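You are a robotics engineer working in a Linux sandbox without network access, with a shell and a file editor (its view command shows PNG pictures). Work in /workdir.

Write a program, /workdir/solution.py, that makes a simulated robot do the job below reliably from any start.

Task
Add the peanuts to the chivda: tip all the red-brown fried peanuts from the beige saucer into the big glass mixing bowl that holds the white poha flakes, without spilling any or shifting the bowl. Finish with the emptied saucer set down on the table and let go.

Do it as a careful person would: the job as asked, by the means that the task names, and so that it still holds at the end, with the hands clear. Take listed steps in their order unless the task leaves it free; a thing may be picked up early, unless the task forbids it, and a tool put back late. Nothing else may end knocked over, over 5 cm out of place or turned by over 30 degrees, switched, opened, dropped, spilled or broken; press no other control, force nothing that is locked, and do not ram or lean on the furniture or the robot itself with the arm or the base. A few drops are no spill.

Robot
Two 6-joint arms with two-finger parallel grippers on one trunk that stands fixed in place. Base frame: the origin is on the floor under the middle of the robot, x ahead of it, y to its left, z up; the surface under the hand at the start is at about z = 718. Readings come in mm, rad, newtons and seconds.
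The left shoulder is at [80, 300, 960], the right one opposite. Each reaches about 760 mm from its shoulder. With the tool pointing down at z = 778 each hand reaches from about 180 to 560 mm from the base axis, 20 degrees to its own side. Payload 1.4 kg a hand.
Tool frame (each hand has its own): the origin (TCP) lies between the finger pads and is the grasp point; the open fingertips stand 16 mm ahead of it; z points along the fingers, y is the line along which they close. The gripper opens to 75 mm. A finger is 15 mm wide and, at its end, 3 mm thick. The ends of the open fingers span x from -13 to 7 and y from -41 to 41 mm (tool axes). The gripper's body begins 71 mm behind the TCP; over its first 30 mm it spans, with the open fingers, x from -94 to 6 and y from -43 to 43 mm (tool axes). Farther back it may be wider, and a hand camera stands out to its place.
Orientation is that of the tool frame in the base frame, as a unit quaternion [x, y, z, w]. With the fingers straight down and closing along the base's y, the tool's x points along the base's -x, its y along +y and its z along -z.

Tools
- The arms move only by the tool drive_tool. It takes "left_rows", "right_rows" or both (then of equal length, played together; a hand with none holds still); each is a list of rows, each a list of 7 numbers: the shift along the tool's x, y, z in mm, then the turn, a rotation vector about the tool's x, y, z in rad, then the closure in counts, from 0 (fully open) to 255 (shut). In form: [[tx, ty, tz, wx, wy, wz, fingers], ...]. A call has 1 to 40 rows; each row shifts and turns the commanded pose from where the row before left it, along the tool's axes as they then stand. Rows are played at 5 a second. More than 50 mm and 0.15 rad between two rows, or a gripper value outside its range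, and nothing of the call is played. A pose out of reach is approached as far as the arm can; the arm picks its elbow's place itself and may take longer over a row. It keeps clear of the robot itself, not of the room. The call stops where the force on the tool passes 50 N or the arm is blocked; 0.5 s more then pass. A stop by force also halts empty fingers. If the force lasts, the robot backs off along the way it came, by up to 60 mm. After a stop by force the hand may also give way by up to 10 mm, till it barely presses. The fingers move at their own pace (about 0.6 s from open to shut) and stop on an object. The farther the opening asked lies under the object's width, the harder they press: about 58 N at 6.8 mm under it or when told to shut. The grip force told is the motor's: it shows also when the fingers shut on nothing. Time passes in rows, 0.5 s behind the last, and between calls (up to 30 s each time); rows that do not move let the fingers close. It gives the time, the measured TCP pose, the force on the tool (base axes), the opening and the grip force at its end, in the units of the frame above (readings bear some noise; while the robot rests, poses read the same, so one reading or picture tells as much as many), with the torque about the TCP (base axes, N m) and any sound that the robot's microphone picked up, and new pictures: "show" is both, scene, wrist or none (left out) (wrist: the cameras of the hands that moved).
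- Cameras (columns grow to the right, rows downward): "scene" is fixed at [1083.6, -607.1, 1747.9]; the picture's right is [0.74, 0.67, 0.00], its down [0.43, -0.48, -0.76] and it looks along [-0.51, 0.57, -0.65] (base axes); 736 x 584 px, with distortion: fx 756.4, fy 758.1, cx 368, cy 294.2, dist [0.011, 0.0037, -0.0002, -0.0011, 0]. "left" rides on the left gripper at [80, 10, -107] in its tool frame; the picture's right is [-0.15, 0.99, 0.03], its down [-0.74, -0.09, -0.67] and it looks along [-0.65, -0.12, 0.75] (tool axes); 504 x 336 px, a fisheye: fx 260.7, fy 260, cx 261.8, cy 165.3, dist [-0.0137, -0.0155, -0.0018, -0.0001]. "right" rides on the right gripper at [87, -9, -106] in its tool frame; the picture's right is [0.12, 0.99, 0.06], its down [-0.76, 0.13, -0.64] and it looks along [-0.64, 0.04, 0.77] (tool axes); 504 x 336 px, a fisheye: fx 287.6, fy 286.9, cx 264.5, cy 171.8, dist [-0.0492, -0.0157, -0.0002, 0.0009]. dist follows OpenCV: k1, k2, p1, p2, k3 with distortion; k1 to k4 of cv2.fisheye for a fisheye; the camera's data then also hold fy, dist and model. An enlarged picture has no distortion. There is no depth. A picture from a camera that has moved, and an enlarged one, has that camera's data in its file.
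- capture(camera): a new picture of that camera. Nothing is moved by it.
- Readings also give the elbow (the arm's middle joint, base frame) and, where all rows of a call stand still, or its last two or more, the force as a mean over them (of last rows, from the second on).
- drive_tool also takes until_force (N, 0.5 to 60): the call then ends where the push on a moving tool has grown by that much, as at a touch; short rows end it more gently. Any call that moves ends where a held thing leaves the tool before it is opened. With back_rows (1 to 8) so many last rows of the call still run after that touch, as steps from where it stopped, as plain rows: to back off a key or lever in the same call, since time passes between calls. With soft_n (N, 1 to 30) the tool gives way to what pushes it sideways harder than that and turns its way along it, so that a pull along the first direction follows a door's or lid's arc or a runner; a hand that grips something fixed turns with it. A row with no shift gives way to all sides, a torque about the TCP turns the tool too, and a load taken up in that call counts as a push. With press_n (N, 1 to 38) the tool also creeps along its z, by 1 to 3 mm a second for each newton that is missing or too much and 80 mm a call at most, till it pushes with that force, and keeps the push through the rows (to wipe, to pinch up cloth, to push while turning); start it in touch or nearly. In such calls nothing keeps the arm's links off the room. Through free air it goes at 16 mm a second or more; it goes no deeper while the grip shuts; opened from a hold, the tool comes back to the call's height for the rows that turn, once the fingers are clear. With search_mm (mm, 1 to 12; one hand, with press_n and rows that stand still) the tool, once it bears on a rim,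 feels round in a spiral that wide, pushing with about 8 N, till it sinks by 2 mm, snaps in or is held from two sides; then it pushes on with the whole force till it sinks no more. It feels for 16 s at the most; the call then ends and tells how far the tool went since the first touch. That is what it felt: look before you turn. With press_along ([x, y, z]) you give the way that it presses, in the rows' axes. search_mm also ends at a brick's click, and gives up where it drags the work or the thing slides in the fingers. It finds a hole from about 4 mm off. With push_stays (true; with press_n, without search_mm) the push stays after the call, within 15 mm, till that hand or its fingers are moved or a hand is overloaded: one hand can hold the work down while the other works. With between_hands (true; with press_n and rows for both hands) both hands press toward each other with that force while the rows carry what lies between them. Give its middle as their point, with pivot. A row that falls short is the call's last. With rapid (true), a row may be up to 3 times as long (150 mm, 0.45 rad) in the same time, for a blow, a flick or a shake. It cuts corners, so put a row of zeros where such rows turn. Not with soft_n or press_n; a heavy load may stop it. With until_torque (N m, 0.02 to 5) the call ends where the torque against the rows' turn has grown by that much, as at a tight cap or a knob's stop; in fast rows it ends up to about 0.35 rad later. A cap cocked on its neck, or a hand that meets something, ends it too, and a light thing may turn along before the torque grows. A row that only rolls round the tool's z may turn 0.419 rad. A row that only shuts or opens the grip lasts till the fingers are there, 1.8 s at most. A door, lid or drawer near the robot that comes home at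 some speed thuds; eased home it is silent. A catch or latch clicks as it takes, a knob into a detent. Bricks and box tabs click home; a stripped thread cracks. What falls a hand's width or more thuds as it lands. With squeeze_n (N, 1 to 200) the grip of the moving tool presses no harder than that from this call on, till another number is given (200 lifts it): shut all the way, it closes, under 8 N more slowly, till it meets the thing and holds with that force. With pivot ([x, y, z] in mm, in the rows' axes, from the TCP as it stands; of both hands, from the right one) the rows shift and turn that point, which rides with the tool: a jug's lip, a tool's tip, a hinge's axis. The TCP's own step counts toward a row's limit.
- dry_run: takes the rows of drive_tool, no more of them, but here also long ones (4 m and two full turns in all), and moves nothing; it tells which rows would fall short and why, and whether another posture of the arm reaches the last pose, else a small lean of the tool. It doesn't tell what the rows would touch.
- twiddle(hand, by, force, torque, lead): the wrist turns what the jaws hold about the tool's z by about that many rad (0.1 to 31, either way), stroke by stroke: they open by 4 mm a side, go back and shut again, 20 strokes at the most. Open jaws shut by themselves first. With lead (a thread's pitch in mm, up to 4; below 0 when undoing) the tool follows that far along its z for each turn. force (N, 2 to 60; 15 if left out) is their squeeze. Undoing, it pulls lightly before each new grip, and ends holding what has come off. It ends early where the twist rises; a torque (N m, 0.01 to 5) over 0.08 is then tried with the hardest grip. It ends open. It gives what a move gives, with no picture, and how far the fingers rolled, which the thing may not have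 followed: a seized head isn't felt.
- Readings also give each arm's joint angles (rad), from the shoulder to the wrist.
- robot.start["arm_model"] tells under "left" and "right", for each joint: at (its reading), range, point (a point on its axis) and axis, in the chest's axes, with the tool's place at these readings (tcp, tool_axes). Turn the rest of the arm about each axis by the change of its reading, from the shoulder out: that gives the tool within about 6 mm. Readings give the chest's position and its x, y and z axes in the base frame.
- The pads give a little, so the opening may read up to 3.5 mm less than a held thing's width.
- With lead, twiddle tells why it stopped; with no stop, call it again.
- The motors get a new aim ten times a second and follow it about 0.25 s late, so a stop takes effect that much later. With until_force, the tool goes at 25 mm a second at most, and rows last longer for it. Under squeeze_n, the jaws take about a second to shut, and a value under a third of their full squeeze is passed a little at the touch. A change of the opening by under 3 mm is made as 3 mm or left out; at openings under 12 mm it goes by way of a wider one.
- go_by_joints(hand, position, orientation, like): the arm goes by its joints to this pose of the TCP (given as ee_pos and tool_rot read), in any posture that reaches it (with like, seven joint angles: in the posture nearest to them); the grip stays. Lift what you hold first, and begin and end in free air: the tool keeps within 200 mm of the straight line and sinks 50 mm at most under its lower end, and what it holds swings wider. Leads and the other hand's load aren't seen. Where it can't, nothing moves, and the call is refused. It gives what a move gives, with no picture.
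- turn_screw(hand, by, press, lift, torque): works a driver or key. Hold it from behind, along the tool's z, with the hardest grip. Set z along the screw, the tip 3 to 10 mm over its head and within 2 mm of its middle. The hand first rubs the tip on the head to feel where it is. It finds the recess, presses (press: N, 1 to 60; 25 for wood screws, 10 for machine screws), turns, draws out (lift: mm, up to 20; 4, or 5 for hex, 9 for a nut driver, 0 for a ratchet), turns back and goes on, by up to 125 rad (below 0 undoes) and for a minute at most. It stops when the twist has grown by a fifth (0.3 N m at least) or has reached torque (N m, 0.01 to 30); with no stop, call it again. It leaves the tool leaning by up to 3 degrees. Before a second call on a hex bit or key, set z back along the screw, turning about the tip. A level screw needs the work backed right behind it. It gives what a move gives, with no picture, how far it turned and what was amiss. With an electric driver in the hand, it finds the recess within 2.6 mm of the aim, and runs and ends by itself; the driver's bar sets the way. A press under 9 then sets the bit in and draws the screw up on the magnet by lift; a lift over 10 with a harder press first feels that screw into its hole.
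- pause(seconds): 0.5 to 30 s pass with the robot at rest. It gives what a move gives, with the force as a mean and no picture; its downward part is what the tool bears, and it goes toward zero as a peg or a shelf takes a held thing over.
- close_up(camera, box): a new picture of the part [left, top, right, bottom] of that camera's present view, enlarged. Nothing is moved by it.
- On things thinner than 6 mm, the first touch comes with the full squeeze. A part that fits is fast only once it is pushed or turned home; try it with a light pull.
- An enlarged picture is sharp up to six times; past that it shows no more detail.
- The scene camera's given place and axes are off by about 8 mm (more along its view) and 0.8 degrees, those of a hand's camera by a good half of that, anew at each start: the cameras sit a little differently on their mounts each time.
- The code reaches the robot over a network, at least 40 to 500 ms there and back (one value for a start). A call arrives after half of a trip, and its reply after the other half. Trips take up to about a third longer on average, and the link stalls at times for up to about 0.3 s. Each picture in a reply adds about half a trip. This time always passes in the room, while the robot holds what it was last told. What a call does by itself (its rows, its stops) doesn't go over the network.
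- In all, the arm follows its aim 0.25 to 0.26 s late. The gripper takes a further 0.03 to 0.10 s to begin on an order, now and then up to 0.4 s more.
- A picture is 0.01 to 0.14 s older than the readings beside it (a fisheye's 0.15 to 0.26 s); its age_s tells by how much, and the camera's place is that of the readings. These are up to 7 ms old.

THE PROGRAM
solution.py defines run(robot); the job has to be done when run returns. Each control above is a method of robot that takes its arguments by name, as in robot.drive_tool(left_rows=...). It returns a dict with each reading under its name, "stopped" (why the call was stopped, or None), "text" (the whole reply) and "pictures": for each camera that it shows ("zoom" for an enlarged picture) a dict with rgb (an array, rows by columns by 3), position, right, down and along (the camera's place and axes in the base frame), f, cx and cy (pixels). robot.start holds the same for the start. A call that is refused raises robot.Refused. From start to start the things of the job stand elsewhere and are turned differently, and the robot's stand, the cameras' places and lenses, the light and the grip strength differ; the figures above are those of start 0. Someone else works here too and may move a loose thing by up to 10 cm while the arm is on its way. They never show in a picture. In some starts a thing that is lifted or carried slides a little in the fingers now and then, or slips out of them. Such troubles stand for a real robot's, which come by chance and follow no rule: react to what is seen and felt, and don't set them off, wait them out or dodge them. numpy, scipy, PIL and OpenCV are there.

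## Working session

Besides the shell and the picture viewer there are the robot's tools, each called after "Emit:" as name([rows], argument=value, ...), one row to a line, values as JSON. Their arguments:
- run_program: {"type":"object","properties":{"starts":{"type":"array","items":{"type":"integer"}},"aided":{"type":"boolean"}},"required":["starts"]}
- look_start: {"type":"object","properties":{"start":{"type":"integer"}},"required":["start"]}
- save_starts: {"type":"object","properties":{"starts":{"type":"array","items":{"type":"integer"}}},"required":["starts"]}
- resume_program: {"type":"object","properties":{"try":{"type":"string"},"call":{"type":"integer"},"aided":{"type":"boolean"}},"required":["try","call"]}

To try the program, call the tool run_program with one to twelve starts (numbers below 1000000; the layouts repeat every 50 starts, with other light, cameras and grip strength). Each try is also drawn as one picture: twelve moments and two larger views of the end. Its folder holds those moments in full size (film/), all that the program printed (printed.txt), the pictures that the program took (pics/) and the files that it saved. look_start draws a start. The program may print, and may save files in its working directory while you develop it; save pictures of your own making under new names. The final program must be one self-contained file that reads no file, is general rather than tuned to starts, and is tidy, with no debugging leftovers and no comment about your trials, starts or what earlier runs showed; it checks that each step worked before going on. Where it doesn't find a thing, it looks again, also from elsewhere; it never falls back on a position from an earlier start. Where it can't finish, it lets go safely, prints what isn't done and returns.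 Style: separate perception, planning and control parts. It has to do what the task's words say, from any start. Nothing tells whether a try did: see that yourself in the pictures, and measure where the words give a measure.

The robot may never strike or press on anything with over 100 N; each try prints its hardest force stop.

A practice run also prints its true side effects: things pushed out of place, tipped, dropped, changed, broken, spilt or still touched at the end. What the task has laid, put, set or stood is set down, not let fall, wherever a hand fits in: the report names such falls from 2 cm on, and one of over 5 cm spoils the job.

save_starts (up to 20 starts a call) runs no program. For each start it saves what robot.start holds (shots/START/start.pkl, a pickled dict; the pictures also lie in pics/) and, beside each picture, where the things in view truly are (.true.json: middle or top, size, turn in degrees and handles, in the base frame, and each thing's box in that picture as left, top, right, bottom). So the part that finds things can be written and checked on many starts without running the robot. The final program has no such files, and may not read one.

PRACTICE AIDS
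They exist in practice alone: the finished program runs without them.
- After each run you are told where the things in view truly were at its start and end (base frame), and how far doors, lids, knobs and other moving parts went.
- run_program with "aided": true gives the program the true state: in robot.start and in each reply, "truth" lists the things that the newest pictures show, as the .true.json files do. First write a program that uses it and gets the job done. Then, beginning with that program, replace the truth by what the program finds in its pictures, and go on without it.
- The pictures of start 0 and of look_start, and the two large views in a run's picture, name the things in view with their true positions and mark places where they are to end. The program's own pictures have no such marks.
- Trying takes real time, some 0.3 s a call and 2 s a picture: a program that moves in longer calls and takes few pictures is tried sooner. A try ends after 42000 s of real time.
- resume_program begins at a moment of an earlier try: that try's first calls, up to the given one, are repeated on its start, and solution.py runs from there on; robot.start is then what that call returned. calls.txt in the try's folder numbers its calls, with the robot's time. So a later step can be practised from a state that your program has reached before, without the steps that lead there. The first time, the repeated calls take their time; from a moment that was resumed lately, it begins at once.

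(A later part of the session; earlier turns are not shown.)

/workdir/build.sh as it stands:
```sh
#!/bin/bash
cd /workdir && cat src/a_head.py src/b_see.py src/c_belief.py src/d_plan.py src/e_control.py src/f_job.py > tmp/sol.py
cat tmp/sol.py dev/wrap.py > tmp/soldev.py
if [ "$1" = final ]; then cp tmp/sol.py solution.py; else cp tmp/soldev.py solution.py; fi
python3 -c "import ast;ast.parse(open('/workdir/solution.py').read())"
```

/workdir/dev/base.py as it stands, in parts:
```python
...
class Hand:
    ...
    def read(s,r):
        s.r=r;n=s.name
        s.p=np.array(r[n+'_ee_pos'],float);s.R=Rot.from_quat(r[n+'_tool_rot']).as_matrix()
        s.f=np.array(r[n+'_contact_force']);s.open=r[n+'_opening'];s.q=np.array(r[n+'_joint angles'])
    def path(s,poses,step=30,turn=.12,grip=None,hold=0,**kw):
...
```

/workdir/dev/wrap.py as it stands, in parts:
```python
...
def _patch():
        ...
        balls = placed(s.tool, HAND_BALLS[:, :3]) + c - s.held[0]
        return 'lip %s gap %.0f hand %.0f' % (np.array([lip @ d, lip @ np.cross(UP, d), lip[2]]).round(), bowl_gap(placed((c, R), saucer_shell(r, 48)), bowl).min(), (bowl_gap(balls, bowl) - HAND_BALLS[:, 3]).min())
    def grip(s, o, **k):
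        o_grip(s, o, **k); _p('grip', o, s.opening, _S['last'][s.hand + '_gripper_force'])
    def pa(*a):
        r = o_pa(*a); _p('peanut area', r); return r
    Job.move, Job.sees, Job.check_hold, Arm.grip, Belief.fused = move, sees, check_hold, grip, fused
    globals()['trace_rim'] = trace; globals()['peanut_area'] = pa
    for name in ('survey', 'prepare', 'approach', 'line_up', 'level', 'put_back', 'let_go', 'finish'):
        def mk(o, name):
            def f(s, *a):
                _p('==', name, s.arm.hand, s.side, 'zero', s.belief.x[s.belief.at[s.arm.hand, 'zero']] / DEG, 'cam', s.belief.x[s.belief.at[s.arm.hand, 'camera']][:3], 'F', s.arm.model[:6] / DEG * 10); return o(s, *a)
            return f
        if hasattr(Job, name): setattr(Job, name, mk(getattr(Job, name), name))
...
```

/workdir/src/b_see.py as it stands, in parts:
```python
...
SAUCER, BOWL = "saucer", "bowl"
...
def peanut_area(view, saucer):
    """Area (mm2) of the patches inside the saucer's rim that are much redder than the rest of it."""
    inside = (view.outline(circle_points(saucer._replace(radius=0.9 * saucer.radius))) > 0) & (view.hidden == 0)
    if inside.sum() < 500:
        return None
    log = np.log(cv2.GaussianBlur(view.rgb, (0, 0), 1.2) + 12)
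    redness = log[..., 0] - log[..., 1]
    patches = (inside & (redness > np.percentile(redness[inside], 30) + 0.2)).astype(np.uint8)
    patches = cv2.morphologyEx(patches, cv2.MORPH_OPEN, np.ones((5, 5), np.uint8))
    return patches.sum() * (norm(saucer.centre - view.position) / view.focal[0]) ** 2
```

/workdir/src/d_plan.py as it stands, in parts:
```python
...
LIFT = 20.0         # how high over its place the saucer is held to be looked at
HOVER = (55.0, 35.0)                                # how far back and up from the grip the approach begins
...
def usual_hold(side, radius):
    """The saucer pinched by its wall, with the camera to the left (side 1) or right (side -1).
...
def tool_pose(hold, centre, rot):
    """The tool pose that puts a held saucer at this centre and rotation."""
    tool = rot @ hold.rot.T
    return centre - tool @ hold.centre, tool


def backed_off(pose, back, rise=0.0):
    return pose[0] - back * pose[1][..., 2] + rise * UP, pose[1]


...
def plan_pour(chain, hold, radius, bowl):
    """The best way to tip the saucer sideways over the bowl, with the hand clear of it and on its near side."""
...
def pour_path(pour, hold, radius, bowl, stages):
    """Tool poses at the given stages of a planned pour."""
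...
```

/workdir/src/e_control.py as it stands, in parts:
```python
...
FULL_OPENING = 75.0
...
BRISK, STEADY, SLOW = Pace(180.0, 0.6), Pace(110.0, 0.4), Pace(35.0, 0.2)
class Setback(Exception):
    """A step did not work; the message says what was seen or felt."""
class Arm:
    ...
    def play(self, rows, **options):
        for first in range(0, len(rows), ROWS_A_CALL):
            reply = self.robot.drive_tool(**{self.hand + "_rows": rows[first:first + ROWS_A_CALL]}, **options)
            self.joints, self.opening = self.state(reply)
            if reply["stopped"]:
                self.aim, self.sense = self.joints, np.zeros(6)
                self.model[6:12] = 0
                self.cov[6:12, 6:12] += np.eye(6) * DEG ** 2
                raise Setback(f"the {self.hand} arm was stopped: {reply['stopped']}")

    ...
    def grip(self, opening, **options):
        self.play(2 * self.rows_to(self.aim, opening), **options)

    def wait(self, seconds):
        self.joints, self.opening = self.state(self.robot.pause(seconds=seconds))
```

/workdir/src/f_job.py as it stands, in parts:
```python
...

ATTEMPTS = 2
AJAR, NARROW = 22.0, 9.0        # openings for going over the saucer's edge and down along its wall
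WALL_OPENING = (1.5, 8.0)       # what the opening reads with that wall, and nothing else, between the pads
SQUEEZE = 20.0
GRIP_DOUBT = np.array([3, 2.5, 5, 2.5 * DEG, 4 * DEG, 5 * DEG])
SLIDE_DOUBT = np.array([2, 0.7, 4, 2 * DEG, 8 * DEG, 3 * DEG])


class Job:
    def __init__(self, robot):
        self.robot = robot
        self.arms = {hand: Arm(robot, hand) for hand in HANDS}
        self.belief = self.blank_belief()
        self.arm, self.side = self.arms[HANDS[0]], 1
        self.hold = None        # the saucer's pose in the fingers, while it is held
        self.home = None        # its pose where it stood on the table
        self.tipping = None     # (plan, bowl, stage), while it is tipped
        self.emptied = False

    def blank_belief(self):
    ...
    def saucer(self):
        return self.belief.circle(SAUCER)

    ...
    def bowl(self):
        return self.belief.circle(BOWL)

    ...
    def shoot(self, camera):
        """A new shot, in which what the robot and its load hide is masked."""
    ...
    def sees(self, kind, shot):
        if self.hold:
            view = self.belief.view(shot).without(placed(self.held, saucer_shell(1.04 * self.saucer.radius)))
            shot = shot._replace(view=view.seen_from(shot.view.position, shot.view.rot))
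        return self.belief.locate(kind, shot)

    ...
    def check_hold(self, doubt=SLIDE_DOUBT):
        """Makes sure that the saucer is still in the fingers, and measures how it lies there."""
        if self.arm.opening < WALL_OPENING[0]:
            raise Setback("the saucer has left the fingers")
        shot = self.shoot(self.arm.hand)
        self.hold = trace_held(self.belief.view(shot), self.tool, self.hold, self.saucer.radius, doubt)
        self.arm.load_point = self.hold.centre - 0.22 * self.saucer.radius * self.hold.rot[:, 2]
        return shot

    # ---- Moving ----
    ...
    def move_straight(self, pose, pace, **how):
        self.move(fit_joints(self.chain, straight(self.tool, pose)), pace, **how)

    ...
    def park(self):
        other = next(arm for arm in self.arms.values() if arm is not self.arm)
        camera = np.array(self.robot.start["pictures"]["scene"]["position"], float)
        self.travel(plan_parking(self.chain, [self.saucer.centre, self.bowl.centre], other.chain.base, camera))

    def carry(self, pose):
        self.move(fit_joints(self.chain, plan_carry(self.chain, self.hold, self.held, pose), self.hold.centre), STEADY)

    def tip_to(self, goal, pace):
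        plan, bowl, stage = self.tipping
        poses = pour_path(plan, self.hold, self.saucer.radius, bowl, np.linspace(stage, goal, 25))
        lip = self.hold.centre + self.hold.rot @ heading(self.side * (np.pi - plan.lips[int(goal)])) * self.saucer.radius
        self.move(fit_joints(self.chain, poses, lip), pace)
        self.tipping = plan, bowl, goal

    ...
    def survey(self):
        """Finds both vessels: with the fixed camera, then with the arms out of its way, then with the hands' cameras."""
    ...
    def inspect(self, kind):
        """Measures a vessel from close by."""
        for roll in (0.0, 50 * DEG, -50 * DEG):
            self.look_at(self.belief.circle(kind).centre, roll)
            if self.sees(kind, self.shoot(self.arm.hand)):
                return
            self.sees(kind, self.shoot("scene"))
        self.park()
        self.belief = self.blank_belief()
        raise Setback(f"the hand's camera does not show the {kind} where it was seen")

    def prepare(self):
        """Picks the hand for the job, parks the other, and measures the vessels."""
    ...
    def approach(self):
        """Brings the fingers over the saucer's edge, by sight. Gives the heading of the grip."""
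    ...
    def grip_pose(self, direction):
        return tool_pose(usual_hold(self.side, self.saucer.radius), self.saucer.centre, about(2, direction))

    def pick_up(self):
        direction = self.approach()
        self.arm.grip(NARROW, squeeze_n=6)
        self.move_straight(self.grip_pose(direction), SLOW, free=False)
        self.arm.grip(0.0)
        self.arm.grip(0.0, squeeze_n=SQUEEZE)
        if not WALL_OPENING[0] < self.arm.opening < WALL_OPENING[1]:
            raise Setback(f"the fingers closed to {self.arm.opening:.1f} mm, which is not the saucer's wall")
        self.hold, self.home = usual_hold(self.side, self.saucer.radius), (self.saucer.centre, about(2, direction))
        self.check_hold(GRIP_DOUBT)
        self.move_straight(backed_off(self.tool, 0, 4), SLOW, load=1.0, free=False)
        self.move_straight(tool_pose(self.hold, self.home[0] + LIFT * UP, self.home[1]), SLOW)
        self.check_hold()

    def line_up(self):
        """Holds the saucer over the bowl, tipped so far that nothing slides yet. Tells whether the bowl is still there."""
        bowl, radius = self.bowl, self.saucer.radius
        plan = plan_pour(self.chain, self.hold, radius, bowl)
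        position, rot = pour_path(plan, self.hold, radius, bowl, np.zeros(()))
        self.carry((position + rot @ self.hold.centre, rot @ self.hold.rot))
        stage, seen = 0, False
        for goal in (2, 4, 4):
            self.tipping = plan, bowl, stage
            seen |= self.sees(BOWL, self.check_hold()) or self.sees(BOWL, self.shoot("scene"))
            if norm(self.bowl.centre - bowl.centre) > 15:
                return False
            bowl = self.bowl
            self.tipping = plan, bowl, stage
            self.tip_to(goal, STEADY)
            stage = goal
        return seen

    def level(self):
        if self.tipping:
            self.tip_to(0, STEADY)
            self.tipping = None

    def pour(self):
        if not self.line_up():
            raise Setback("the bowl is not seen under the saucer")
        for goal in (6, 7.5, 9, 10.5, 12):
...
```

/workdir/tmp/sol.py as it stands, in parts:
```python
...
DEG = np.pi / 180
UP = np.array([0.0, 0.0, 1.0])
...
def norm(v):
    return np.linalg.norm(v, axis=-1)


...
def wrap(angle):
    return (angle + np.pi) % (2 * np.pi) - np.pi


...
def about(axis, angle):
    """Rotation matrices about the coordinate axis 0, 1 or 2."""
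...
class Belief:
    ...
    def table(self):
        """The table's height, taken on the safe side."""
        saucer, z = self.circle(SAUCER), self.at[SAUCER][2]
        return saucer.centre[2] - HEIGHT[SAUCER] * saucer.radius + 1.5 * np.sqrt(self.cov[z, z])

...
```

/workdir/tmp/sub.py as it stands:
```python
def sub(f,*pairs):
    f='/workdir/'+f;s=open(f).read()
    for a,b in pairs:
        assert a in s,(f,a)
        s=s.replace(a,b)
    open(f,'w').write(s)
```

View /workdir/runs/019_start23/film.png

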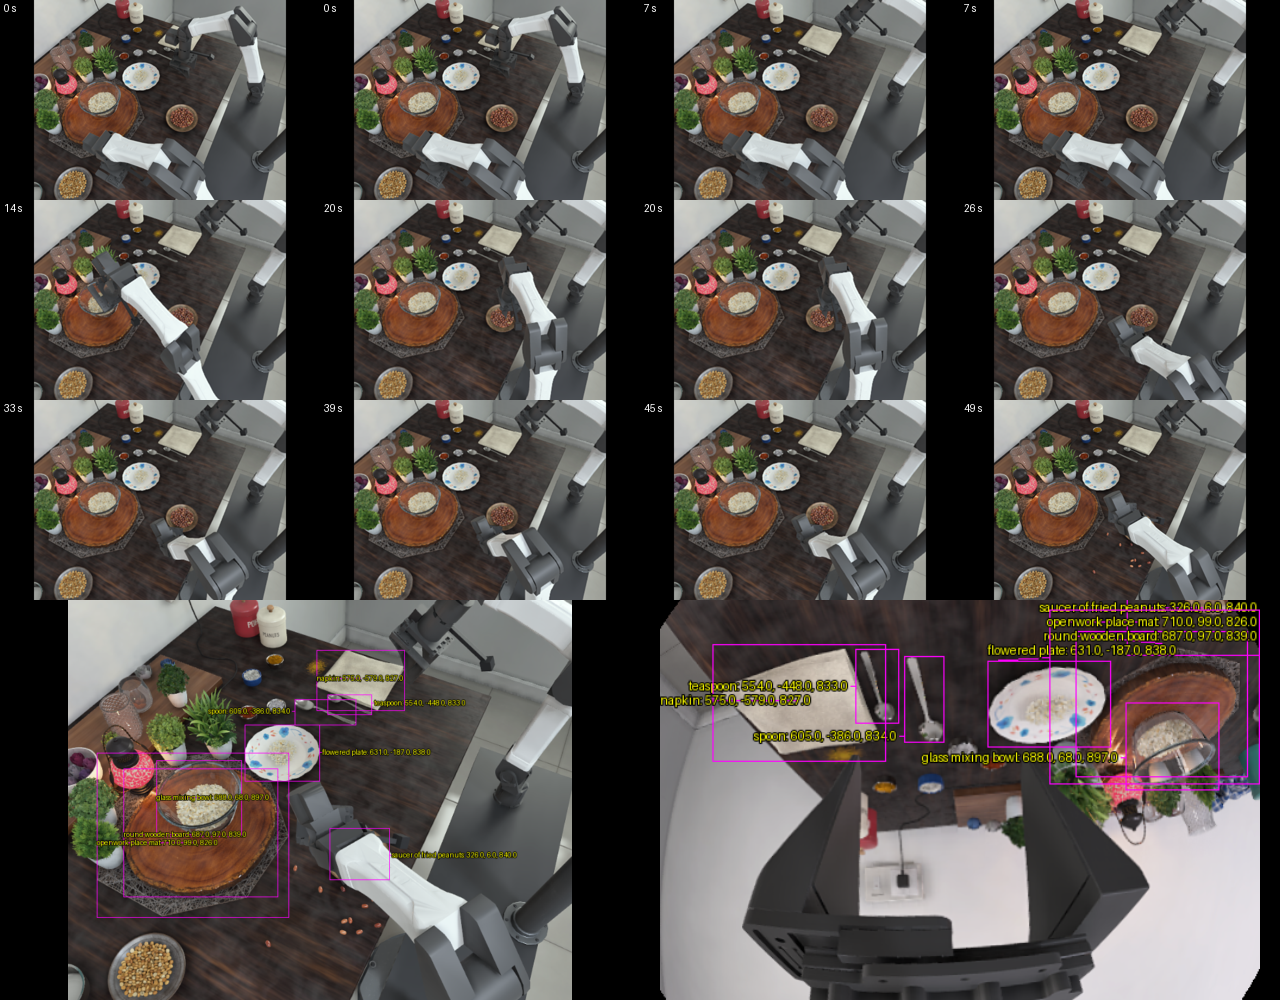

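```bash
cd /workdir && ls runs | tr '\n' ' ' && cat tmp/br.sh && for r in 018_start23 011_start23; do echo $r; [ -d runs/$r ] && tmp/br.sh $r | cut -c1-200; done
```

```text
004_start0 004_start4 005_start11 006_start0 006_start23 007_start0 007_start11 007_start20 007_start39 008_start23 009_start23 010_start0 010_start23 011_start0 011_start23 011_start34 011_start39 012_start0 013_start0 014_start0 015_start0 016_start0 017_start0 018_start0 018_start15 018_start2 018_start23 019_start0 019_start15 019_start2 019_start23 #!/bin/bash
# brief view: grip phase and holds
for r in "$@"; do echo "--- $r"; awk '/grip 9|grip 10|grip 8/,0' /workdir/runs/$r/printed.txt | awk 'NR<=4 || /hold|Setb|area|Trace|Error/' | sed -E 's/ dq .* W/ W/; s/  +/ /g; s/\[ /[/g' | cut -c1-170; done
018_start23
--- 018_start23
[18 35.4] grip 9.0 7.6 0.2
[19 37.7] move l err [5.8 -3.3 8. ] W 2.40 f [-2.3, 3.7, 4.7] op 7.6
[20 39.4] grip 0.0 5.6 7.7
[21 40.5] grip 0.0 5.0 56.8
[22 40.5] hold bite [2.3 1.7] rot [1. 5.5 -3.8] 0.53/0.29 op 5.0 tilt 6.2 true 6 err [3.3 -1.8 -3.9] 
[25 46.0] hold bite [3.1 2.2] rot [0.3 6. -3.9] 0.54/0.47 op 5.0 tilt 0.6 true 1 err [3.8 0.3 -0.9] 
[27 53.9] hold bite [4.2 1.8] rot [0.4 2.2 -4.4] 0.37/0.31 op 4.0 tilt 2.9 true 2 err [4.7 9.7 2.8] lip [38. -17. 60.] gap 34 hand 42
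[29 57.1] hold bite [-0.4 1. ] rot [-0.5 5. -4.8] 0.45/0.31 op 4.0 tilt 18.1 true 16 err [6.5 3.1 0.5] lip [12. 5. 41.] gap 33 hand 58
[31 60.6] hold bite [-1.9 1.7] rot [-1.1 6.3 -5.9] 0.50/0.35 op 4.0 tilt 38.1 true 37 err [6.3 5.2 0.3] lip [-6. 1. 26.] gap 33 hand 74
[33 62.6] hold bite [-1.9 1.6] rot [-1.1 6.3 -5.9] 0.49/0.46 op 4.0 tilt 40.0 true 39 err [6.3 4.4 -0.5] lip [-7. -1. 14.] gap 24 hand 65
[35 67.3] hold bite [-1.9 1.6] rot [-1.1 6.3 -5.9] 0.53/0.48 op 4.0 tilt 60.0 true 59 err [6.7 3.9 1.2] lip [-15. -1. 8.] gap 32 hand 79
[37 71.4] hold bite [-4.2 1.6] rot [-0.8 9. -5.7] 0.52/0.27 op 4.0 tilt 72.9 true 73 err [8.5 3.6 2.8] lip [-9. -3. 4.] gap 37 hand 82
[39 77.0] hold bite [-4.2 1.6] rot [-0.8 9. -5.7] 0.60/0.57 op 4.0 tilt 89.7 true 90 err [7.8 1.5 3.4] lip [-10. -2. 6.] gap 41 hand 73
[41 81.4] hold bite [-5.6 0.9] rot [-0.3 13.3 -5.3] 0.63/0.33 op 3.6 tilt 102.6 true 102 err [9. -1.3 3.2] lip [-6. -7. 8.] gap 40 hand 75
[44 88.0] hold bite [-4.3 0.4] rot [-0.6 12.3 -6.4] 0.65/0.56 op 3.6 tilt 119.9 true 120 err [7.2 -1.9 4.8] lip [-6. -5. 13.] gap 43 hand 56
[47 99.9] hold bite [-4.8 0.8] rot [-0.9 13.2 -5.8] 0.55/0.45 op 3.6 tilt 0.5 true 1 err [10.5 5. -2.2] 
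[47 99.9] peanut area 0.0
[49 107.7] hold bite [-4.1 0.4] rot [-0.5 13.1 -5.7] 0.67/0.58 op 3.6 tilt 0.1 true 0 err [7.1 -4.8 -2.8] 
011_start23
--- 011_start23
```

```bash
cd /workdir && for r in 018_start2 019_start2 019_start0 019_start15; do echo $r; tmp/br.sh $r | cut -c1-130; done
```

```text
018_start2
--- 018_start2
[20 39.0] grip 9.0 8.5 0.0
[21 41.0] move l err [2.9 -1.3 6. ] W 2.40 f [-1.7, 5.0, 2.4] op 8.5
[22 42.9] grip 0.0 5.6 7.6
[23 43.9] grip 0.0 4.9 58.2
[24 43.9] hold bite [7.9 2.4] rot [0.8 3.4 -4.6] 0.50/0.28 op 4.9 tilt 5.8 true 6 err [1.2 -4.6 -4.5] 
[27 49.2] hold bite [3.8 2.2] rot [1. 3.7 -3.8] 0.49/0.36 op 4.9 tilt 0.4 true 1 err [3.1 -8.1 -2.7] 
[30 59.8] hold bite [-6.1 1.9] rot [0.5 6. -3.8] 0.52/0.21 op 4.1 tilt 1.8 true 2 err [9.5 -1.2 1.3] lip [102. -16. 65.] gap 36 ha
[32 63.1] hold bite [-5.2 2. ] rot [-0.3 6.6 -2.9] 0.50/0.40 op 4.1 tilt 20.3 true 20 err [8. -2.6 2.8] lip [10. 0. 38.] gap 33 ha
[34 66.2] hold bite [-5.3 2. ] rot [-0.3 6.6 -2.9] 0.55/0.52 op 4.1 tilt 39.8 true 39 err [6.6 -1.3 3.4] lip [-7. -1. 23.] gap 31 
[36 68.1] hold bite [-5.9 1.8] rot [-1. 6. -2.9] 0.54/0.48 op 4.1 tilt 40.7 true 40 err [7.2 2.7 1.5] lip [-7. 0. 22.] gap 31 hand
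[38 72.4] hold bite [-6.8 1.9] rot [0.1 6.8 -2.5] 0.54/0.48 op 4.1 tilt 58.9 true 59 err [6.8 -1.7 3.2] lip [-12. -1. 16.] gap 38 
[40 76.7] hold bite [-7.4 1.9] rot [0.2 5.4 -3.1] 0.59/0.52 op 4.1 tilt 75.5 true 75 err [5.7 -1.1 4.6] lip [-13. 0. 7.] gap 37 ha
[42 81.4] hold bite [-9.7 2. ] rot [1.1 5.7 -3.9] 0.65/0.60 op 4.1 tilt 89.3 true 90 err [8.4 -3.1 4.2] lip [-7. -1. 4.] gap 38 ha
[44 85.7] hold bite [-9.7 2. ] rot [1.1 5.7 -3.9] 0.67/0.66 op 4.1 tilt 105.3 true 106 err [9.6 -2.5 3. ] lip [-6. -4. 17.] gap 46
[47 91.7] hold bite [-10.4 2. ] rot [1.5 6.2 -2.9] 0.67/0.62 op 4.1 tilt 120.4 true 121 err [9.1 -6.2 3.7] lip [-5. -4. 13.] gap 4
[50 103.6] hold bite [-9.8 2.3] rot [1. 7.8 -3.9] 0.61/0.43 op 4.1 tilt 1.9 true 4 err [11. -0.3 -1.8] 
[50 103.6] peanut area 0.0
[53 113.8] hold bite [-6.3 1.9] rot [-0.1 9.1 -2.9] 0.65/0.59 op 4.1 tilt 1.0 true 1 err [2.3 -7.1 -3. ] 
019_start2
--- 019_start2
[22 40.4] grip 9.0 8.5 0.1
[23 42.4] move l err [0.4 -2.5 3. ] W 2.40 f [-2.9, 3.8, 0.7] op 8.5
[24 44.1] grip 0.0 5.4 7.6
[25 45.1] grip 0.0 5.2 16.9
[26 45.1] hold bite [4.6 2.6] cx -6.4 rot [0.4 0.7 -0.6] 0.63/0.47 op 5.2 tilt 1.5 true 1 err [1.8 -6.9 -3.8] 
[29 50.2] hold bite [4.6 2.6] cx -6.4 rot [0.4 0.7 -0.6] 0.63/0.59 op 5.2 tilt 0.5 true 0 err [2.8 -8. -0.4] 
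[32 60.6] hold bite [-7.3 2.7] cx -2.1 rot [-2.2 0.2 -0.2] 0.52/0.16 op 3.8 tilt 2.6 true 3 err [7.1 -0.9 1.7] lip [58. 32. 54.] g
[34 63.7] hold bite [-7.3 2.6] cx -2.1 rot [-2.2 0.2 -0.2] 0.60/0.55 op 3.8 tilt 19.9 true 20 err [5.1 -3.6 5.1] lip [9. -1. 38.] 
[37 66.9] hold bite [-11. 2.] cx -0.4 rot [-2.3 1.4 -1.3] 0.57/0.31 op 3.8 tilt 38.1 true 38 err [7.5 -3. 5.7] lip [-6. -1. 30.] g
[39 68.8] hold bite [-11. 2.] cx -0.4 rot [-2.3 1.4 -1.3] 0.59/0.59 op 3.8 tilt 40.0 true 39 err [7.1 -0.8 5.1] lip [-5. -4. 16.] 
[41 73.1] hold bite [-14.8 1.6] cx -1.0 rot [-1.3 1.3 -1.3] 0.57/0.52 op 3.8 tilt 59.5 true 59 err [9.6 -0.7 5.4] lip [-10. -3. 21
[43 77.0] hold bite [-13.9 1.4] cx 1.5 rot [-0.5 1.2 -1.2] 0.56/0.40 op 3.6 tilt 75.1 true 75 err [7.4 -2.4 6.7] lip [-8. -6. 1.] 
[45 81.8] hold bite [-12.5 2.1] cx 0.3 rot [0.5 1.5 -1.5] 0.66/0.51 op 3.6 tilt 89.5 true 90 err [5.9 -4.5 6.8] lip [-6. -5. 7.] g
[47 86.2] hold bite [-15.4 2. ] cx 3.0 rot [1.6 3.7 -3.5] 0.68/0.40 op 3.6 tilt 101.9 true 102 err [7.9 -6.2 5.6] lip [-5. -4. 12.
[50 92.5] hold bite [-15.4 2. ] cx 3.0 rot [1.6 3.7 -3.5] 0.68/0.64 op 3.6 tilt 120.3 true 121 err [8.5 -8.1 6.2] lip [-4. -7. 17.
[53 104.7] hold bite [-16.3 1.5] cx 17.6 rot [-3.7 11.8 -10.6] 0.58/0.24 op 3.4 tilt 11.9 true 13 err [9.4 -3.3 0.7] 
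[53 104.7] peanut area 0.0
[56 114.3] hold bite [-18.3 0.5] cx 18.3 rot [-6. 11.6 -9.9] 0.68/0.29 op 3.4 tilt 2.2 true 4 err [2.4 -10. -1.4] 
019_start0
--- 019_start0
[16 30.0] grip 9.0 8.8 0.0
[17 32.1] move l err [7.5 -2.2 6.2] W 2.40 f [-0.8, 1.4, 4.7] op 9.1
[18 33.3] grip 0.0 3.8 9.8
[19 34.9] grip 0.0 3.5 18.3
[20 34.9] hold bite [-6.5 2.2] cx -1.5 rot [1. 3.2 -3. ] 0.61/0.25 op 3.5 tilt 4.4 true 4 err [3.3 -2.9 -6.5] 
[23 40.6] hold bite [-6.5 2.2] cx -1.5 rot [1. 3.2 -3. ] 0.63/0.59 op 3.5 tilt 0.8 true 2 err [3.7 -3.4 -5.5] 
[25 47.9] hold bite [-10. 2.3] cx -2.1 rot [0.1 3.5 -3.2] 0.56/0.26 op 3.5 tilt 0.2 true 1 err [8.3 8.7 -4.8] lip [74. 31. 71.] ga
[27 51.1] hold bite [-11. 2.3] cx -0.1 rot [0.1 3.3 -3. ] 0.55/0.43 op 3.5 tilt 20.3 true 20 err [8.8 1.6 -4.3] lip [11. -9. 49.] 
[29 54.4] hold bite [-11. 2.3] cx -0.1 rot [0.1 3.3 -3. ] 0.53/0.51 op 3.5 tilt 40.0 true 40 err [8.2 2.9 -3.5] lip [-8. -9. 30.] 
[31 56.4] hold bite [-11. 2.3] cx -0.1 rot [0.1 3.3 -3. ] 0.55/0.53 op 3.5 tilt 40.1 true 40 err [7.3 2.7 -4.5] lip [-7. -7. 31.] 
[33 61.6] hold bite [-11. 2.3] cx -0.1 rot [0.1 3.3 -3. ] 0.55/0.53 op 3.5 tilt 59.7 true 59 err [9.8 2.6 -1.5] lip [-12. -8. 18.]
[35 66.0] hold bite [-11. 2.3] cx -0.1 rot [0.1 3.3 -3. ] 0.52/0.49 op 3.5 tilt 75.2 true 75 err [11.2 2.6 1.1] lip [-7. -8. 5.] g
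[37 70.4] hold bite [-11. 2.3] cx -0.1 rot [0.1 3.3 -3. ] 0.56/0.53 op 3.5 tilt 90.2 true 90 err [13.2 0.8 2.3] lip [-3. -9. 4.] g
[39 75.0] hold bite [-11. 2.3] cx -0.1 rot [0.1 3.3 -3. ] 0.56/0.53 op 3.5 tilt 105.1 true 104 err [13.8 -1.3 4.2] lip [0. -8. 11.
[42 81.6] hold bite [-10.1 2.2] cx 1.6 rot [0.4 3.2 -2.9] 0.58/0.53 op 3.5 tilt 120.0 true 119 err [13.3 -3.9 4.3] lip [3. -12. 12
[45 94.0] hold bite [-10.1 2.2] cx 1.6 rot [0.4 3.2 -2.9] 0.54/0.50 op 3.5 tilt 0.3 true 2 err [8.8 -0.9 -3. ] 
[45 94.0] peanut area 0.0
[47 101.1] hold bite [-15.4 2.7] cx 2.5 rot [-0.2 3. -2.8] 0.67/0.29 op 3.5 tilt 0.7 true 2 err [0.7 -6.1 -4.9] 
019_start15
--- 019_start15
[22 38.5] grip 9.0 10.3 0.0
[23 40.5] move l err [2.4 -1.4 3.3] W 2.40 f [-2.8, 2.3, 2.3] op 8.2
[24 42.3] grip 0.0 5.0 7.3
[25 43.3] grip 0.0 4.8 21.5
[26 43.3] hold bite [-0.6 -0.8] cx -2.3 rot [0.5 1.7 -1.6] 0.41/0.27 op 4.8 tilt 1.8 true 3 err [-11.1 -10.3 -11.3] 
[29 48.5] hold bite [-1.5 -0.5] cx -4.8 rot [1.4 1.8 -1.7] 0.41/0.30 op 4.8 tilt 1.5 true 2 err [-5.8 -10.5 -9.3] 
[31 57.1] hold bite [-1.4 -0.6] cx -5.6 rot [0.9 3.4 -3.1] 0.35/0.30 op 4.8 tilt 1.9 true 2 err [3.6 1.7 -6.8] lip [103. 17. 71.] 
[33 60.5] hold bite [-1.4 -0.6] cx -5.6 rot [0.9 3.4 -3.1] 0.40/0.38 op 4.8 tilt 19.6 true 19 err [3.3 1. -3.6] lip [9. -8. 44.] g
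[35 63.5] hold bite [-2.7 -0.4] cx -4.6 rot [0.4 3.8 -3.4] 0.37/0.29 op 4.8 tilt 39.8 true 40 err [3. 2.4 -5. ] lip [-8. -9. 27.] 
[38 65.7] hold bite [-2.2 -0.3] cx -5.2 rot [0.4 3.7 -3.4] 0.36/0.28 op 4.8 tilt 40.2 true 40 err [3.1 3.3 -3.8] lip [-7. -7. 26.]
[40 70.2] hold bite [-3.8 -1. ] cx -3.9 rot [0.5 2.7 -2.5] 0.41/0.33 op 4.8 tilt 61.1 true 60 err [3.6 1.9 -1.1] lip [-15. -7. 5.]
[42 74.0] hold bite [-3.7 -0.4] cx -5.8 rot [1.9 3.1 -2.9] 0.45/0.32 op 4.8 tilt 73.8 true 74 err [3.5 0.1 1.3] lip [-9. -8. -0.] 
[44 79.1] hold bite [-3.7 -0.4] cx -5.8 rot [1.9 3.1 -2.9] 0.51/0.47 op 4.8 tilt 89.7 true 90 err [1.8 -2.6 2.6] lip [-10. -5. 2.]
[46 83.9] hold bite [-3.8 -0.4] cx -2.6 rot [1.7 4.9 -4.6] 0.55/0.32 op 4.6 tilt 103.1 true 104 err [1.9 -6.8 1.7] lip [-7. -8. 10
[49 90.6] hold bite [-3.8 -0.4] cx -2.6 rot [1.7 4.9 -4.6] 0.57/0.55 op 4.6 tilt 119.8 true 121 err [0.6 -8.9 1.6] lip [-6. -10. 1
[52 102.8] hold bite [-3.8 -0.4] cx -2.6 rot [1.7 4.9 -4.6] 0.52/0.49 op 4.6 tilt 0.6 true 1 err [6.3 3. -6.7] 
[52 102.8] peanut area 0.0
[54 111.5] hold bite [-2.7 -0.7] cx -2.1 rot [0.6 4.9 -4.4] 0.62/0.51 op 4.1 tilt 1.2 true 2 err [-8.4 -13.1 -10.3] 
```

```bash
cd /workdir && python3 -c "import mujoco" 2>&1 | tail -1; for r in 012 013 014 015 016 017; do echo "== $r"; grep -v '^ *end' runs/${r}_start0/printed.txt | sed -E 's/  +/ /g' | cut -c1-150 | head -14; done; tail -40 runs/017_start0/solution.py | cut -c1-200
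```

```text
== 012
== 013
== 014
== 015
== 016
== 017
0 39.7 [342.7, 111.4, 765.0] 9.4 0.5 [368.0, 58.0, 739.0] 14 52.0
2 40.8 [341.5, 111.9, 776.1] 3.5 57.7 [368.0, 53.0, 760.0] 2 53.0
4 41.9 [344.9, 112.3, 798.0] 3.5 57.9 [371.0, 52.0, 782.0] 2 53.0
6 43.0 [349.1, 111.8, 825.7] 3.5 58.0 [375.0, 51.0, 810.0] 2 53.0
8 44.2 [364.2, 112.8, 854.9] 3.5 57.9 [393.0, 54.0, 839.0] 2 56.0
10 45.3 [391.1, 119.0, 872.6] 3.5 58.2 [426.0, 63.0, 857.0] 2 63.0
12 46.7 [428.5, 130.4, 885.1] 3.5 57.4 [471.0, 81.0, 871.0] 2 70.0
14 47.9 [464.6, 147.9, 886.7] 3.5 58.1 [512.0, 104.0, 872.0] 2 78.0
16 49.0 [499.4, 169.9, 885.9] 3.5 57.9 [552.0, 131.0, 872.0] 2 85.0

ROWS=[[-0.2595921625306132, -0.8418998963650092, -1.0215064827825495, 0.0005441647243866776, 0.00033088152455269023, 0.00027283933927063246, 255.0], [-0.5090559057055641, -2.18088475961705, -2.2850594
def run(robot):
    for i in range(0,18,2):
        r=robot.drive_tool(left_rows=ROWS[i:i+2],show='wrist')
        t=[t for t in r['truth'] if 'peanut' in t['name']][0]
        print(i,r['t'],r['left_ee_pos'],r['left_opening'],r['left_gripper_force'],t['centre'],t['tilt'],t['yaw'])
```

```bash
cd /workdir && cat tmp/sub.py && python3 - <<'E'
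import sys; sys.path.insert(0,'tmp')
from sub import sub
sub('src/e_control.py',
("""                self.model[6:12] = 0
                self.cov[6:12, 6:12] += np.eye(6) * DEG ** 2
""","""                self.cov[:6, :6] += np.eye(6) * DEG ** 2
"""))
s=open('src/f_job.py').read()
i=s.index('    def pick_up(self):')
s=s[:i]+'''    def pick_up(self):
        """Pinches the saucer's wall, takes up its weight and lifts it clear of the table."""
        direction = self.approach()
        self.arm.grip(NARROW, squeeze_n=FIRST_TOUCH)
        self.move_straight(self.grip_pose(direction), SLOW, free=False)
        self.arm.grip(0.0)
        self.arm.grip(0.0, squeeze_n=SQUEEZE)
        if not WALL_OPENING[0] < self.arm.opening < WALL_OPENING[1]:
            raise Setback(f"the fingers closed to {self.arm.opening:.1f} mm, which is not the saucer's wall")
        self.hold, self.home = usual_hold(self.side, self.saucer.radius), (self.saucer.centre, about(2, direction))
        self.check_hold(GRIP_DOUBT)
        self.first_hold = self.hold
        self.move_straight(backed_off(self.tool, 0, 4), SLOW, load=1.0, free=False)
        for height in (LIFT, CARRY):
            self.move_straight(tool_pose(self.hold, self.home[0] + height * UP, self.home[1]), SLOW)
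            self.check_hold()
            self.check_bite()

    def check_bite(self):
        """Sets the saucer down for a new grip if it has slid toward the fingertips."""
        slid = norm(self.hold.centre) - norm(self.first_hold.centre)
        if slid > SLIDE_LIMIT and self.regrips < REGRIPS:
            self.regrips += 1
            self.put_back()
            raise Setback(f"the saucer slid by {slid:.0f} mm in the fingers")

    def line_up(self):
        """Takes the saucer over the bowl and tips it so far that nothing rolls out yet, keeping an eye on the bowl."""
        plan = plan_pour(self.chain, self.hold, self.saucer.radius, self.bowl)
        position, rot = pour_path(plan, self.hold, self.saucer.radius, self.bowl, np.zeros(()))
        self.carry((position + rot @ self.hold.centre, rot @ self.hold.rot))
        self.tipping, seen = Tipping(plan, self.bowl, 0), False
        for stage in AIMING_STAGES:
            shot = self.check_hold()
            if self.tipping.stage == 0:
                self.check_bite()
            seen |= self.sees(BOWL, shot) or self.sees(BOWL, self.shoot("scene"))
            if norm(self.bowl.centre - self.tipping.bowl.centre) > 15:
                raise Setback("the bowl is no longer where it was")
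            self.tipping = self.tipping._replace(bowl=self.bowl)
            self.tip_to(stage, STEADY)
        if not seen:
            self.put_back()
            raise Setback("the bowl was not seen under the saucer")

    def pour(self):
        self.line_up()
        for stage in POURING_STAGES:
            self.check_hold()
            self.tip_to(stage, SLOW)
        self.arm.wait(1.5)
        self.emptied = True
        self.check_hold()

    def level(self):
        if self.tipping and self.tipping.stage:
            self.tip_to(0, STEADY)
            self.check_hold()
        self.tipping = None

    def put_back(self):
        """Sets the saucer down where it stood."""
        self.level()
        centre, rot = self.home
        self.carry((centre + LIFT * UP, rot))
        self.check_hold()
        self.move_straight(tool_pose(self.hold, centre, rot), SLOW, free=False)
        self.move_straight(tool_pose(self.hold, centre - 1.5 * UP, rot), SLOW, load=0.0, free=False)
        self.let_go()

    def let_go(self):
        """Opens the fingers a little and draws them back along themselves."""
        self.hold = self.tipping = None
        self.arm.grip(NARROW + 4)
        self.move_straight(backed_off(self.tool, HOVER[0]), SLOW, load=0.0)
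        self.move_straight(backed_off(self.tool, 0, 50), STEADY)
        self.arm.grip(FULL_OPENING)

    def check_result(self):
        """Makes sure that the saucer stands on the table and is empty."""
        view = self.belief.view(self.inspect(SAUCER))
        self.emptied = peanut_area(view, self.saucer) < PEANUT_AREA
        if not self.emptied:
            raise Setback("peanuts are left in the saucer")

    def recover(self):
        """Leaves the saucer level in the hand, or else the hand open and clear of it."""
        if self.hold and self.arm.opening > WALL_OPENING[0]:
            self.level()
        elif self.arm.asked_opening < FULL_OPENING:
            self.dropped |= self.hold is not None
            self.let_go()

    def attempt(self):
        """Does what is left of the job."""
        self.recover()
        if not self.emptied:
            if not self.hold:
                self.prepare()
                self.pick_up()
            self.pour()
        if self.hold:
            self.put_back()
        self.check_result()
        self.park()

    def give_up(self):
        self.recover()
        if self.hold:
            self.put_back()
        self.park()


def succeeds(robot, action, attempts):
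    for _ in range(attempts):
        try:
            action()
            return True
        except (Setback, robot.Refused) as trouble:
            print("Setback:", trouble)
    return False


def run(robot):
    job = Job(robot)
    if succeeds(robot, job.attempt, ATTEMPTS):
        print("Done: the saucer was tipped out over the bowl and stands empty on the table.")
    else:
        succeeds(robot, job.give_up, 3)
        print("Not done:", "the saucer is not seen on the table." if job.emptied else "the peanuts are not all in the bowl.")
    if job.dropped:
        print("The saucer slipped out of the fingers on the way; peanuts may have been spilt.")
'''
open('src/f_job.py','w').write(s)
sub('src/f_job.py',
("""ATTEMPTS = 2
""","""ATTEMPTS, REGRIPS = 7, 2
"""),
("""SQUEEZE = 20.0
GRIP_DOUBT = np.array([3, 2.5, 5, 2.5 * DEG, 4 * DEG, 5 * DEG])
SLIDE_DOUBT = np.array([2, 0.7, 4, 2 * DEG, 8 * DEG, 3 * DEG])
""","""FIRST_TOUCH, SQUEEZE = 6.0, 30.0    # N; firm, yet not so hard that the jaws jolt the peanuts out
SLIDE_LIMIT = 7.0               # how far the saucer may slide out before it is taken anew
CARRY = 70.0                    # how high it is lifted before it travels
PEANUT_AREA = 25.0              # mm2; about a third of a peanut
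AIMING_STAGES, POURING_STAGES = (2, 4, 4), (6, 7.5, 9, 10.5, 12)

# By about how much the saucer shifts and turns in the tool frame, as it is gripped and as it is carried.
GRIP_DOUBT = np.array([3, 2.5, 5, 2.5 * DEG, 4 * DEG, 5 * DEG])
SLIDE_DOUBT = np.array([2, 0.7, 4, 2 * DEG, 8 * DEG, 3 * DEG])

Tipping = namedtuple("Tipping", "plan bowl stage")
"""),
("""        self.home = None        # its pose where it stood on the table
        self.tipping = None     # (plan, bowl, stage), while it is tipped
        self.emptied = False
""","""        self.first_hold = None  # that pose when it was gripped
        self.home = None        # its pose where it stood on the table
        self.tipping = None     # the pour under way, while it is over the bowl
        self.emptied, self.dropped, self.regrips = False, False, 0
"""),
('''        """Measures a vessel from close by."""
''','''        """Measures a vessel from close by. Gives the shot that shows it."""
'''),
("""            if self.sees(kind, self.shoot(self.arm.hand)):
                return
            self.sees(kind, self.shoot("scene"))
""","""            shot = self.shoot(self.arm.hand)
            if self.sees(kind, shot):
                return shot
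            self.sees(kind, self.shoot("scene"))
"""),
("""        view = self.belief.view(self.inspect(SAUCER))
""","""        if not self.belief.known:
            self.survey()
        view = self.belief.view(self.inspect(SAUCER))
"""))
sub('src/b_see.py',("""    if inside.sum() < 500:
        return None
""",""))
E
./build.sh && OMP_NUM_THREADS=1 python3 tmp/fake.py 0 34 2>&1 | tail -8 | cut -c1-200; cat tmp/sm.py
```

```text
def sub(f,*pairs):
    f='/workdir/'+f;s=open(f).read()
    for a,b in pairs:
        assert a in s,(f,a)
        s=s.replace(a,b)
    open(f,'w').write(s)
    ~~~~~~~~~^^
  File "/workdir/tmp/sol.py", line 1144, in pour
    self.line_up()
    ~~~~~~~~~~~~^^
  File "/workdir/tmp/sol.py", line 1132, in line_up
    if self.tipping.stage == 0:
       ^^^^^^^^^^^^^^^^^^
AttributeError: 'tuple' object has no attribute 'stage'
# one-line summaries of runs
import sys,re,glob
for d in sys.argv[1:]:
  for f in sorted(glob.glob(f'/workdir/runs/{d}*/printed.txt')):
    t=open(f).read();L=t.split('\n');num=lambda s:[float(x) for x in s.split()]
    H=[l for l in L if '] hold ' in l]
    print('*',f.split('/')[-2],*re.findall(r'== approach (\w+ -?1)',t),t.split()[-1],'s',[l[:110] for l in L if re.search('Setback|Error|Not done',l)] or '','' if 'Done' in t else 'NOT DONE','area',[x[:5] for x in re.findall(r'peanut area (\S+)',t)])
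    if not H: continue
    k=L.index(H[0]);m=[l for l in L[:k] if ' move ' in l][-1]
    print('   in',re.search(r'err (\[.*?\])',m)[1],'rot',re.search(r'rot (\[.*?\])',H[0])[1],re.search(r'tilt \S+',H[0])[0],'| bite',*['%.0f'%num(re.search(r'bite \[(.*?)\]',l)[1])[0] for l in H],'| cx',*['%.0f'%float(re.search(r'cx (\S+)',l)[1]) for l in H if 'cx' in l],'| op',*dict.fromkeys(re.search(r'op (\S+)',l)[1] for l in H))
    P=[(num(m[1]),float(m[2]),float(m[3]),float(re.search(r'tilt (\S+)',l)[1])) for l in H for m in [re.search(r'lip \[(.*?)\] gap (\S+) hand (\S+)',l)] if m]
    if P: print('   lip',*['(%.0f %.0f %.0f)'%tuple(p[0]) for p in P if p[3]>50][::2],'gap',min(p[1] for p in P),'hand',min(p[2] for p in P),'bowl',''.join(c[0].upper() if o=='True' else c[0] for c,o in re.findall(r'sees bowl (\w+) (\w+)',t)))
```

```bash
cd /workdir && python3 - <<'E'
import sys; sys.path.insert(0,'tmp')
from sub import sub
sub('src/f_job.py',("self.tipping = plan, bowl, goal","self.tipping = Tipping(plan, bowl, goal)"))
sub('dev/wrap.py',("'finish'","'check_result'"))
E
./build.sh && OMP_NUM_THREADS=1 python3 tmp/fake.py 0 34 2>&1 | tail -8 | cut -c1-200; cat tmp/fake.py
```

```text
Done: the saucer was tipped out over the bowl and stands empty on the table.
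0 time 119
Done: the saucer was tipped out over the bowl and stands empty on the table.
34 time 129
# dry test without the simulator: perfect arm, perception stubbed after the first scene picture
import sys;sys.path.insert(0,'/workdir/tmp')
from common import *
import sol
from sol import *
class Fake:
    class Refused(Exception): pass
    def __init__(s,n):
        s.start,_=load(n);s.ch={h:Chain(h,s.start) for h in HANDS};s.r=dict(s.start);s.t=0
        s.pose={h:s.ch[h].pose(s.ch[h].joints(s.start[h+'_joint angles'])) for h in HANDS};s.r['stopped']=None;s.trace=[]
    def drive_tool(s,**kw):
        for h in HANDS:
            for row in kw.get(h+'_rows',[]):
                assert norm(np.array(row[:3]))<=50 and norm(np.array(row[3:6]))<=.15 and 0<=row[6]<=255
                p,R=s.pose[h];s.pose[h]=(p+R@row[:3],R@turn(row[3:6]));s.t+=.2
                q=s.ch[h].solve(s.pose[h]);o=-s.ch[h].outward;s.trace.append((h,q))
                a=q*[o,1,1,1,o,o]+[0,0,0,0,np.pi/2,0]
                s.r[h+'_joint angles']=np.insert(a,2,0);s.r[h+'_opening']=max(75*(1-row[6]/255),4.5)
        s.t+=.7
        return s.r
    def pause(s,seconds): return s.r
    def capture(s,camera): return s.start
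ol=Belief.locate
Belief.locate=lambda s,k,shot: True if k in s.known else ol(s,k,shot)
sol.trace_held=lambda *a:a[2]
sol.peanut_area=lambda *a:0
if __name__=='__main__':
  for n in sys.argv[1:]:
    f=Fake(int(n));run(f);print(n,'time',round(f.t))
```

Emit:
run_program(starts=[23,2,6,10,13,17,18,19,20,22,26,27], aided=true)

```text
start 23: the program ran to its end; ended at 138 s after 60 calls; force stops 0; side effects: none; picture: runs/020_start23/film.png
truly, at the start (base frame, mm): saucer of fried peanuts middle [332.0, -46.0, 840.0], turned 147.0 degrees; glass mixing bowl middle [688.0, 68.0, 897.0], turned 97.0 degrees; saucer of chana dal middle [583.0, 417.0, 837.0], turned -55.0 degrees; teaspoon middle [554.0, -448.0, 833.0], turned -1.0 degrees; spoon middle [605.0, -386.0, 834.0], turned 2.0 degrees; flowered plate middle [631.0, -187.0, 838.0], turned -64.0 degrees; steel snack bowl middle [505.0, 544.0, 848.0], turned -79.0 degrees; napkin middle [575.0, -579.0, 827.0], its own corners [[473.0, -470.0, 826.0], [472.0, -477.0, 827.0], [480.0, -475.0, 828.0], [484.0, -472.0, 830.0]], 26% lying open; salt cup middle [735.0, -333.0, 837.0], turned -90.0 degrees; round wooden board middle [687.0, 97.0, 839.0], turned -92.0 degrees; steel snack bowl middle [696.0, 522.0, 848.0], turned -94.0 degrees; openwork place mat middle [710.0, 99.0, 826.0], turned -92.0 degrees; chilli cup middle [793.0, -273.0, 837.0], turned -109.0 degrees; artificial fir tree middle [818.0, 259.0, 917.0], turned -92.0 degrees; artificial spider plant middle [796.0, -125.0, 927.0], turned -92.0 degrees
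truly, at the end (base frame, mm): saucer of fried peanuts middle [333.0, -45.0, 840.0], turned 141.0 degrees; glass mixing bowl middle [688.0, 68.0, 897.0], turned 97.0 degrees; teaspoon middle [554.0, -448.0, 833.0], turned -1.0 degrees; saucer of chana dal middle [583.0, 417.0, 837.0], turned -55.0 degrees; spoon middle [605.0, -386.0, 834.0], turned 2.0 degrees; flowered plate middle [631.0, -187.0, 838.0], turned -64.0 degrees; napkin middle [575.0, -579.0, 827.0], its own corners [[473.0, -470.0, 826.0], [472.0, -477.0, 827.0], [480.0, -475.0, 828.0], [484.0, -472.0, 830.0]], 26% lying open
                                                                                                                                                                                                                                                                                                                                                                                                                                                                                                                                                                                                                                                                                                                                                                                                                                                                                                                                                                                                                                                                                                                                                                                                                                                                                                                                                                                                                                                                                                                                                                                                                                                                                                                                                                                                                                                                   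                                                                                                                                                                                                                                                                                                                                                                                                                                                                                                                                                                                                                                                                                                                       end 137.7

start 2: the program ran to its end; ended at 145 s after 66 calls; force stops 0; side effects: none; picture: runs/020_start2/film.png
truly, at the start (base frame, mm): saucer of fried peanuts middle [357.0, -258.0, 785.0], turned -173.0 degrees; glass mixing bowl middle [724.0, 80.0, 837.0], turned 111.0 degrees; spoon middle [553.0, -328.0, 780.0], turned -27.0 degrees; saucer of chana dal middle [612.0, 375.0, 782.0], turned -55.0 degrees; teaspoon middle [576.0, -427.0, 779.0], turned 7.0 degrees; flowered plate middle [639.0, -190.0, 783.0], turned -66.0 degrees; steel snack bowl middle [581.0, 526.0, 792.0], turned -146.0 degrees; napkin middle [574.0, -552.0, 773.0], its own corners [[482.0, -448.0, 772.0], [482.0, -454.0, 773.0], [489.0, -452.0, 774.0], [492.0, -450.0, 776.0]], 26% lying open; salt cup middle [706.0, -424.0, 783.0], turned -54.0 degrees; steel snack bowl middle [713.0, 478.0, 792.0], turned -51.0 degrees; kitchen scale tare button middle [552.0, 644.0, 790.0], slid to -0.0 (shut 0.0, open 2.0); round wooden board middle [701.0, 71.0, 784.0], turned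 -94.0 degrees; chilli cup middle [799.0, -333.0, 783.0], turned -76.0 degrees; openwork place mat middle [722.0, 73.0, 772.0], turned -94.0 degrees; artificial spider plant middle [794.0, -138.0, 868.0], turned -94.0 degrees; artificial fir tree middle [828.0, 218.0, 856.0], turned -94.0 degrees
truly, at the end (base frame, mm): saucer of fried peanuts middle [357.0, -246.0, 785.0], turned -179.0 degrees; glass mixing bowl middle [724.0, 80.0, 837.0], turned 111.0 degrees; saucer of chana dal middle [612.0, 375.0, 782.0], turned -55.0 degrees
truly, parts that move: kitchen scale tare button slides from 0 (shut) to 2 (open) mm: -0 at the start, -0 to -0 on the way, -0 at the end
                                                                                                                                                                                                                                                                                                                                                                                                                                                                                                                                                                                                                                                                                                                                                                                                                                                                                                                                                                                                                                                                                                                                                                                                                                                                                                                                                                                                                                                                                                                                                                                                                                                                                                                                                                             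                                                                                                                                                                                                                                                                                                                                                                                                                                                                                                                                                                                                                                                                                                                                                                                                             end 144.9

start 6: the program ran to its end; ended at 132 s after 60 calls; force stops 0; side effects: none; picture: runs/020_start6/film.png
truly, at the start (base frame, mm): saucer of fried peanuts middle [398.0, 160.0, 868.0], turned 178.0 degrees; glass mixing bowl middle [803.0, 219.0, 925.0], turned -170.0 degrees; teaspoon middle [686.0, -288.0, 861.0], turned 20.0 degrees; spoon middle [685.0, -220.0, 863.0], turned 27.0 degrees; saucer of chana dal middle [613.0, 572.0, 865.0], turned -132.0 degrees; napkin middle [722.0, -433.0, 855.0], its own corners [[608.0, -332.0, 854.0], [608.0, -339.0, 855.0], [616.0, -336.0, 856.0], [619.0, -333.0, 857.0]], 26% lying open; round wooden board middle [777.0, 264.0, 867.0], turned -87.0 degrees; openwork place mat middle [800.0, 268.0, 854.0], turned -87.0 degrees; flowered plate middle [745.0, -30.0, 866.0], turned -59.0 degrees
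truly, at the end (base frame, mm): saucer of fried peanuts middle [398.0, 159.0, 868.0], turned -177.0 degrees; glass mixing bowl middle [803.0, 219.0, 925.0], turned -170.0 degrees; saucer of chana dal middle [613.0, 572.0, 865.0], turned -132.0 degrees; teaspoon middle [686.0, -288.0, 861.0], turned 20.0 degrees
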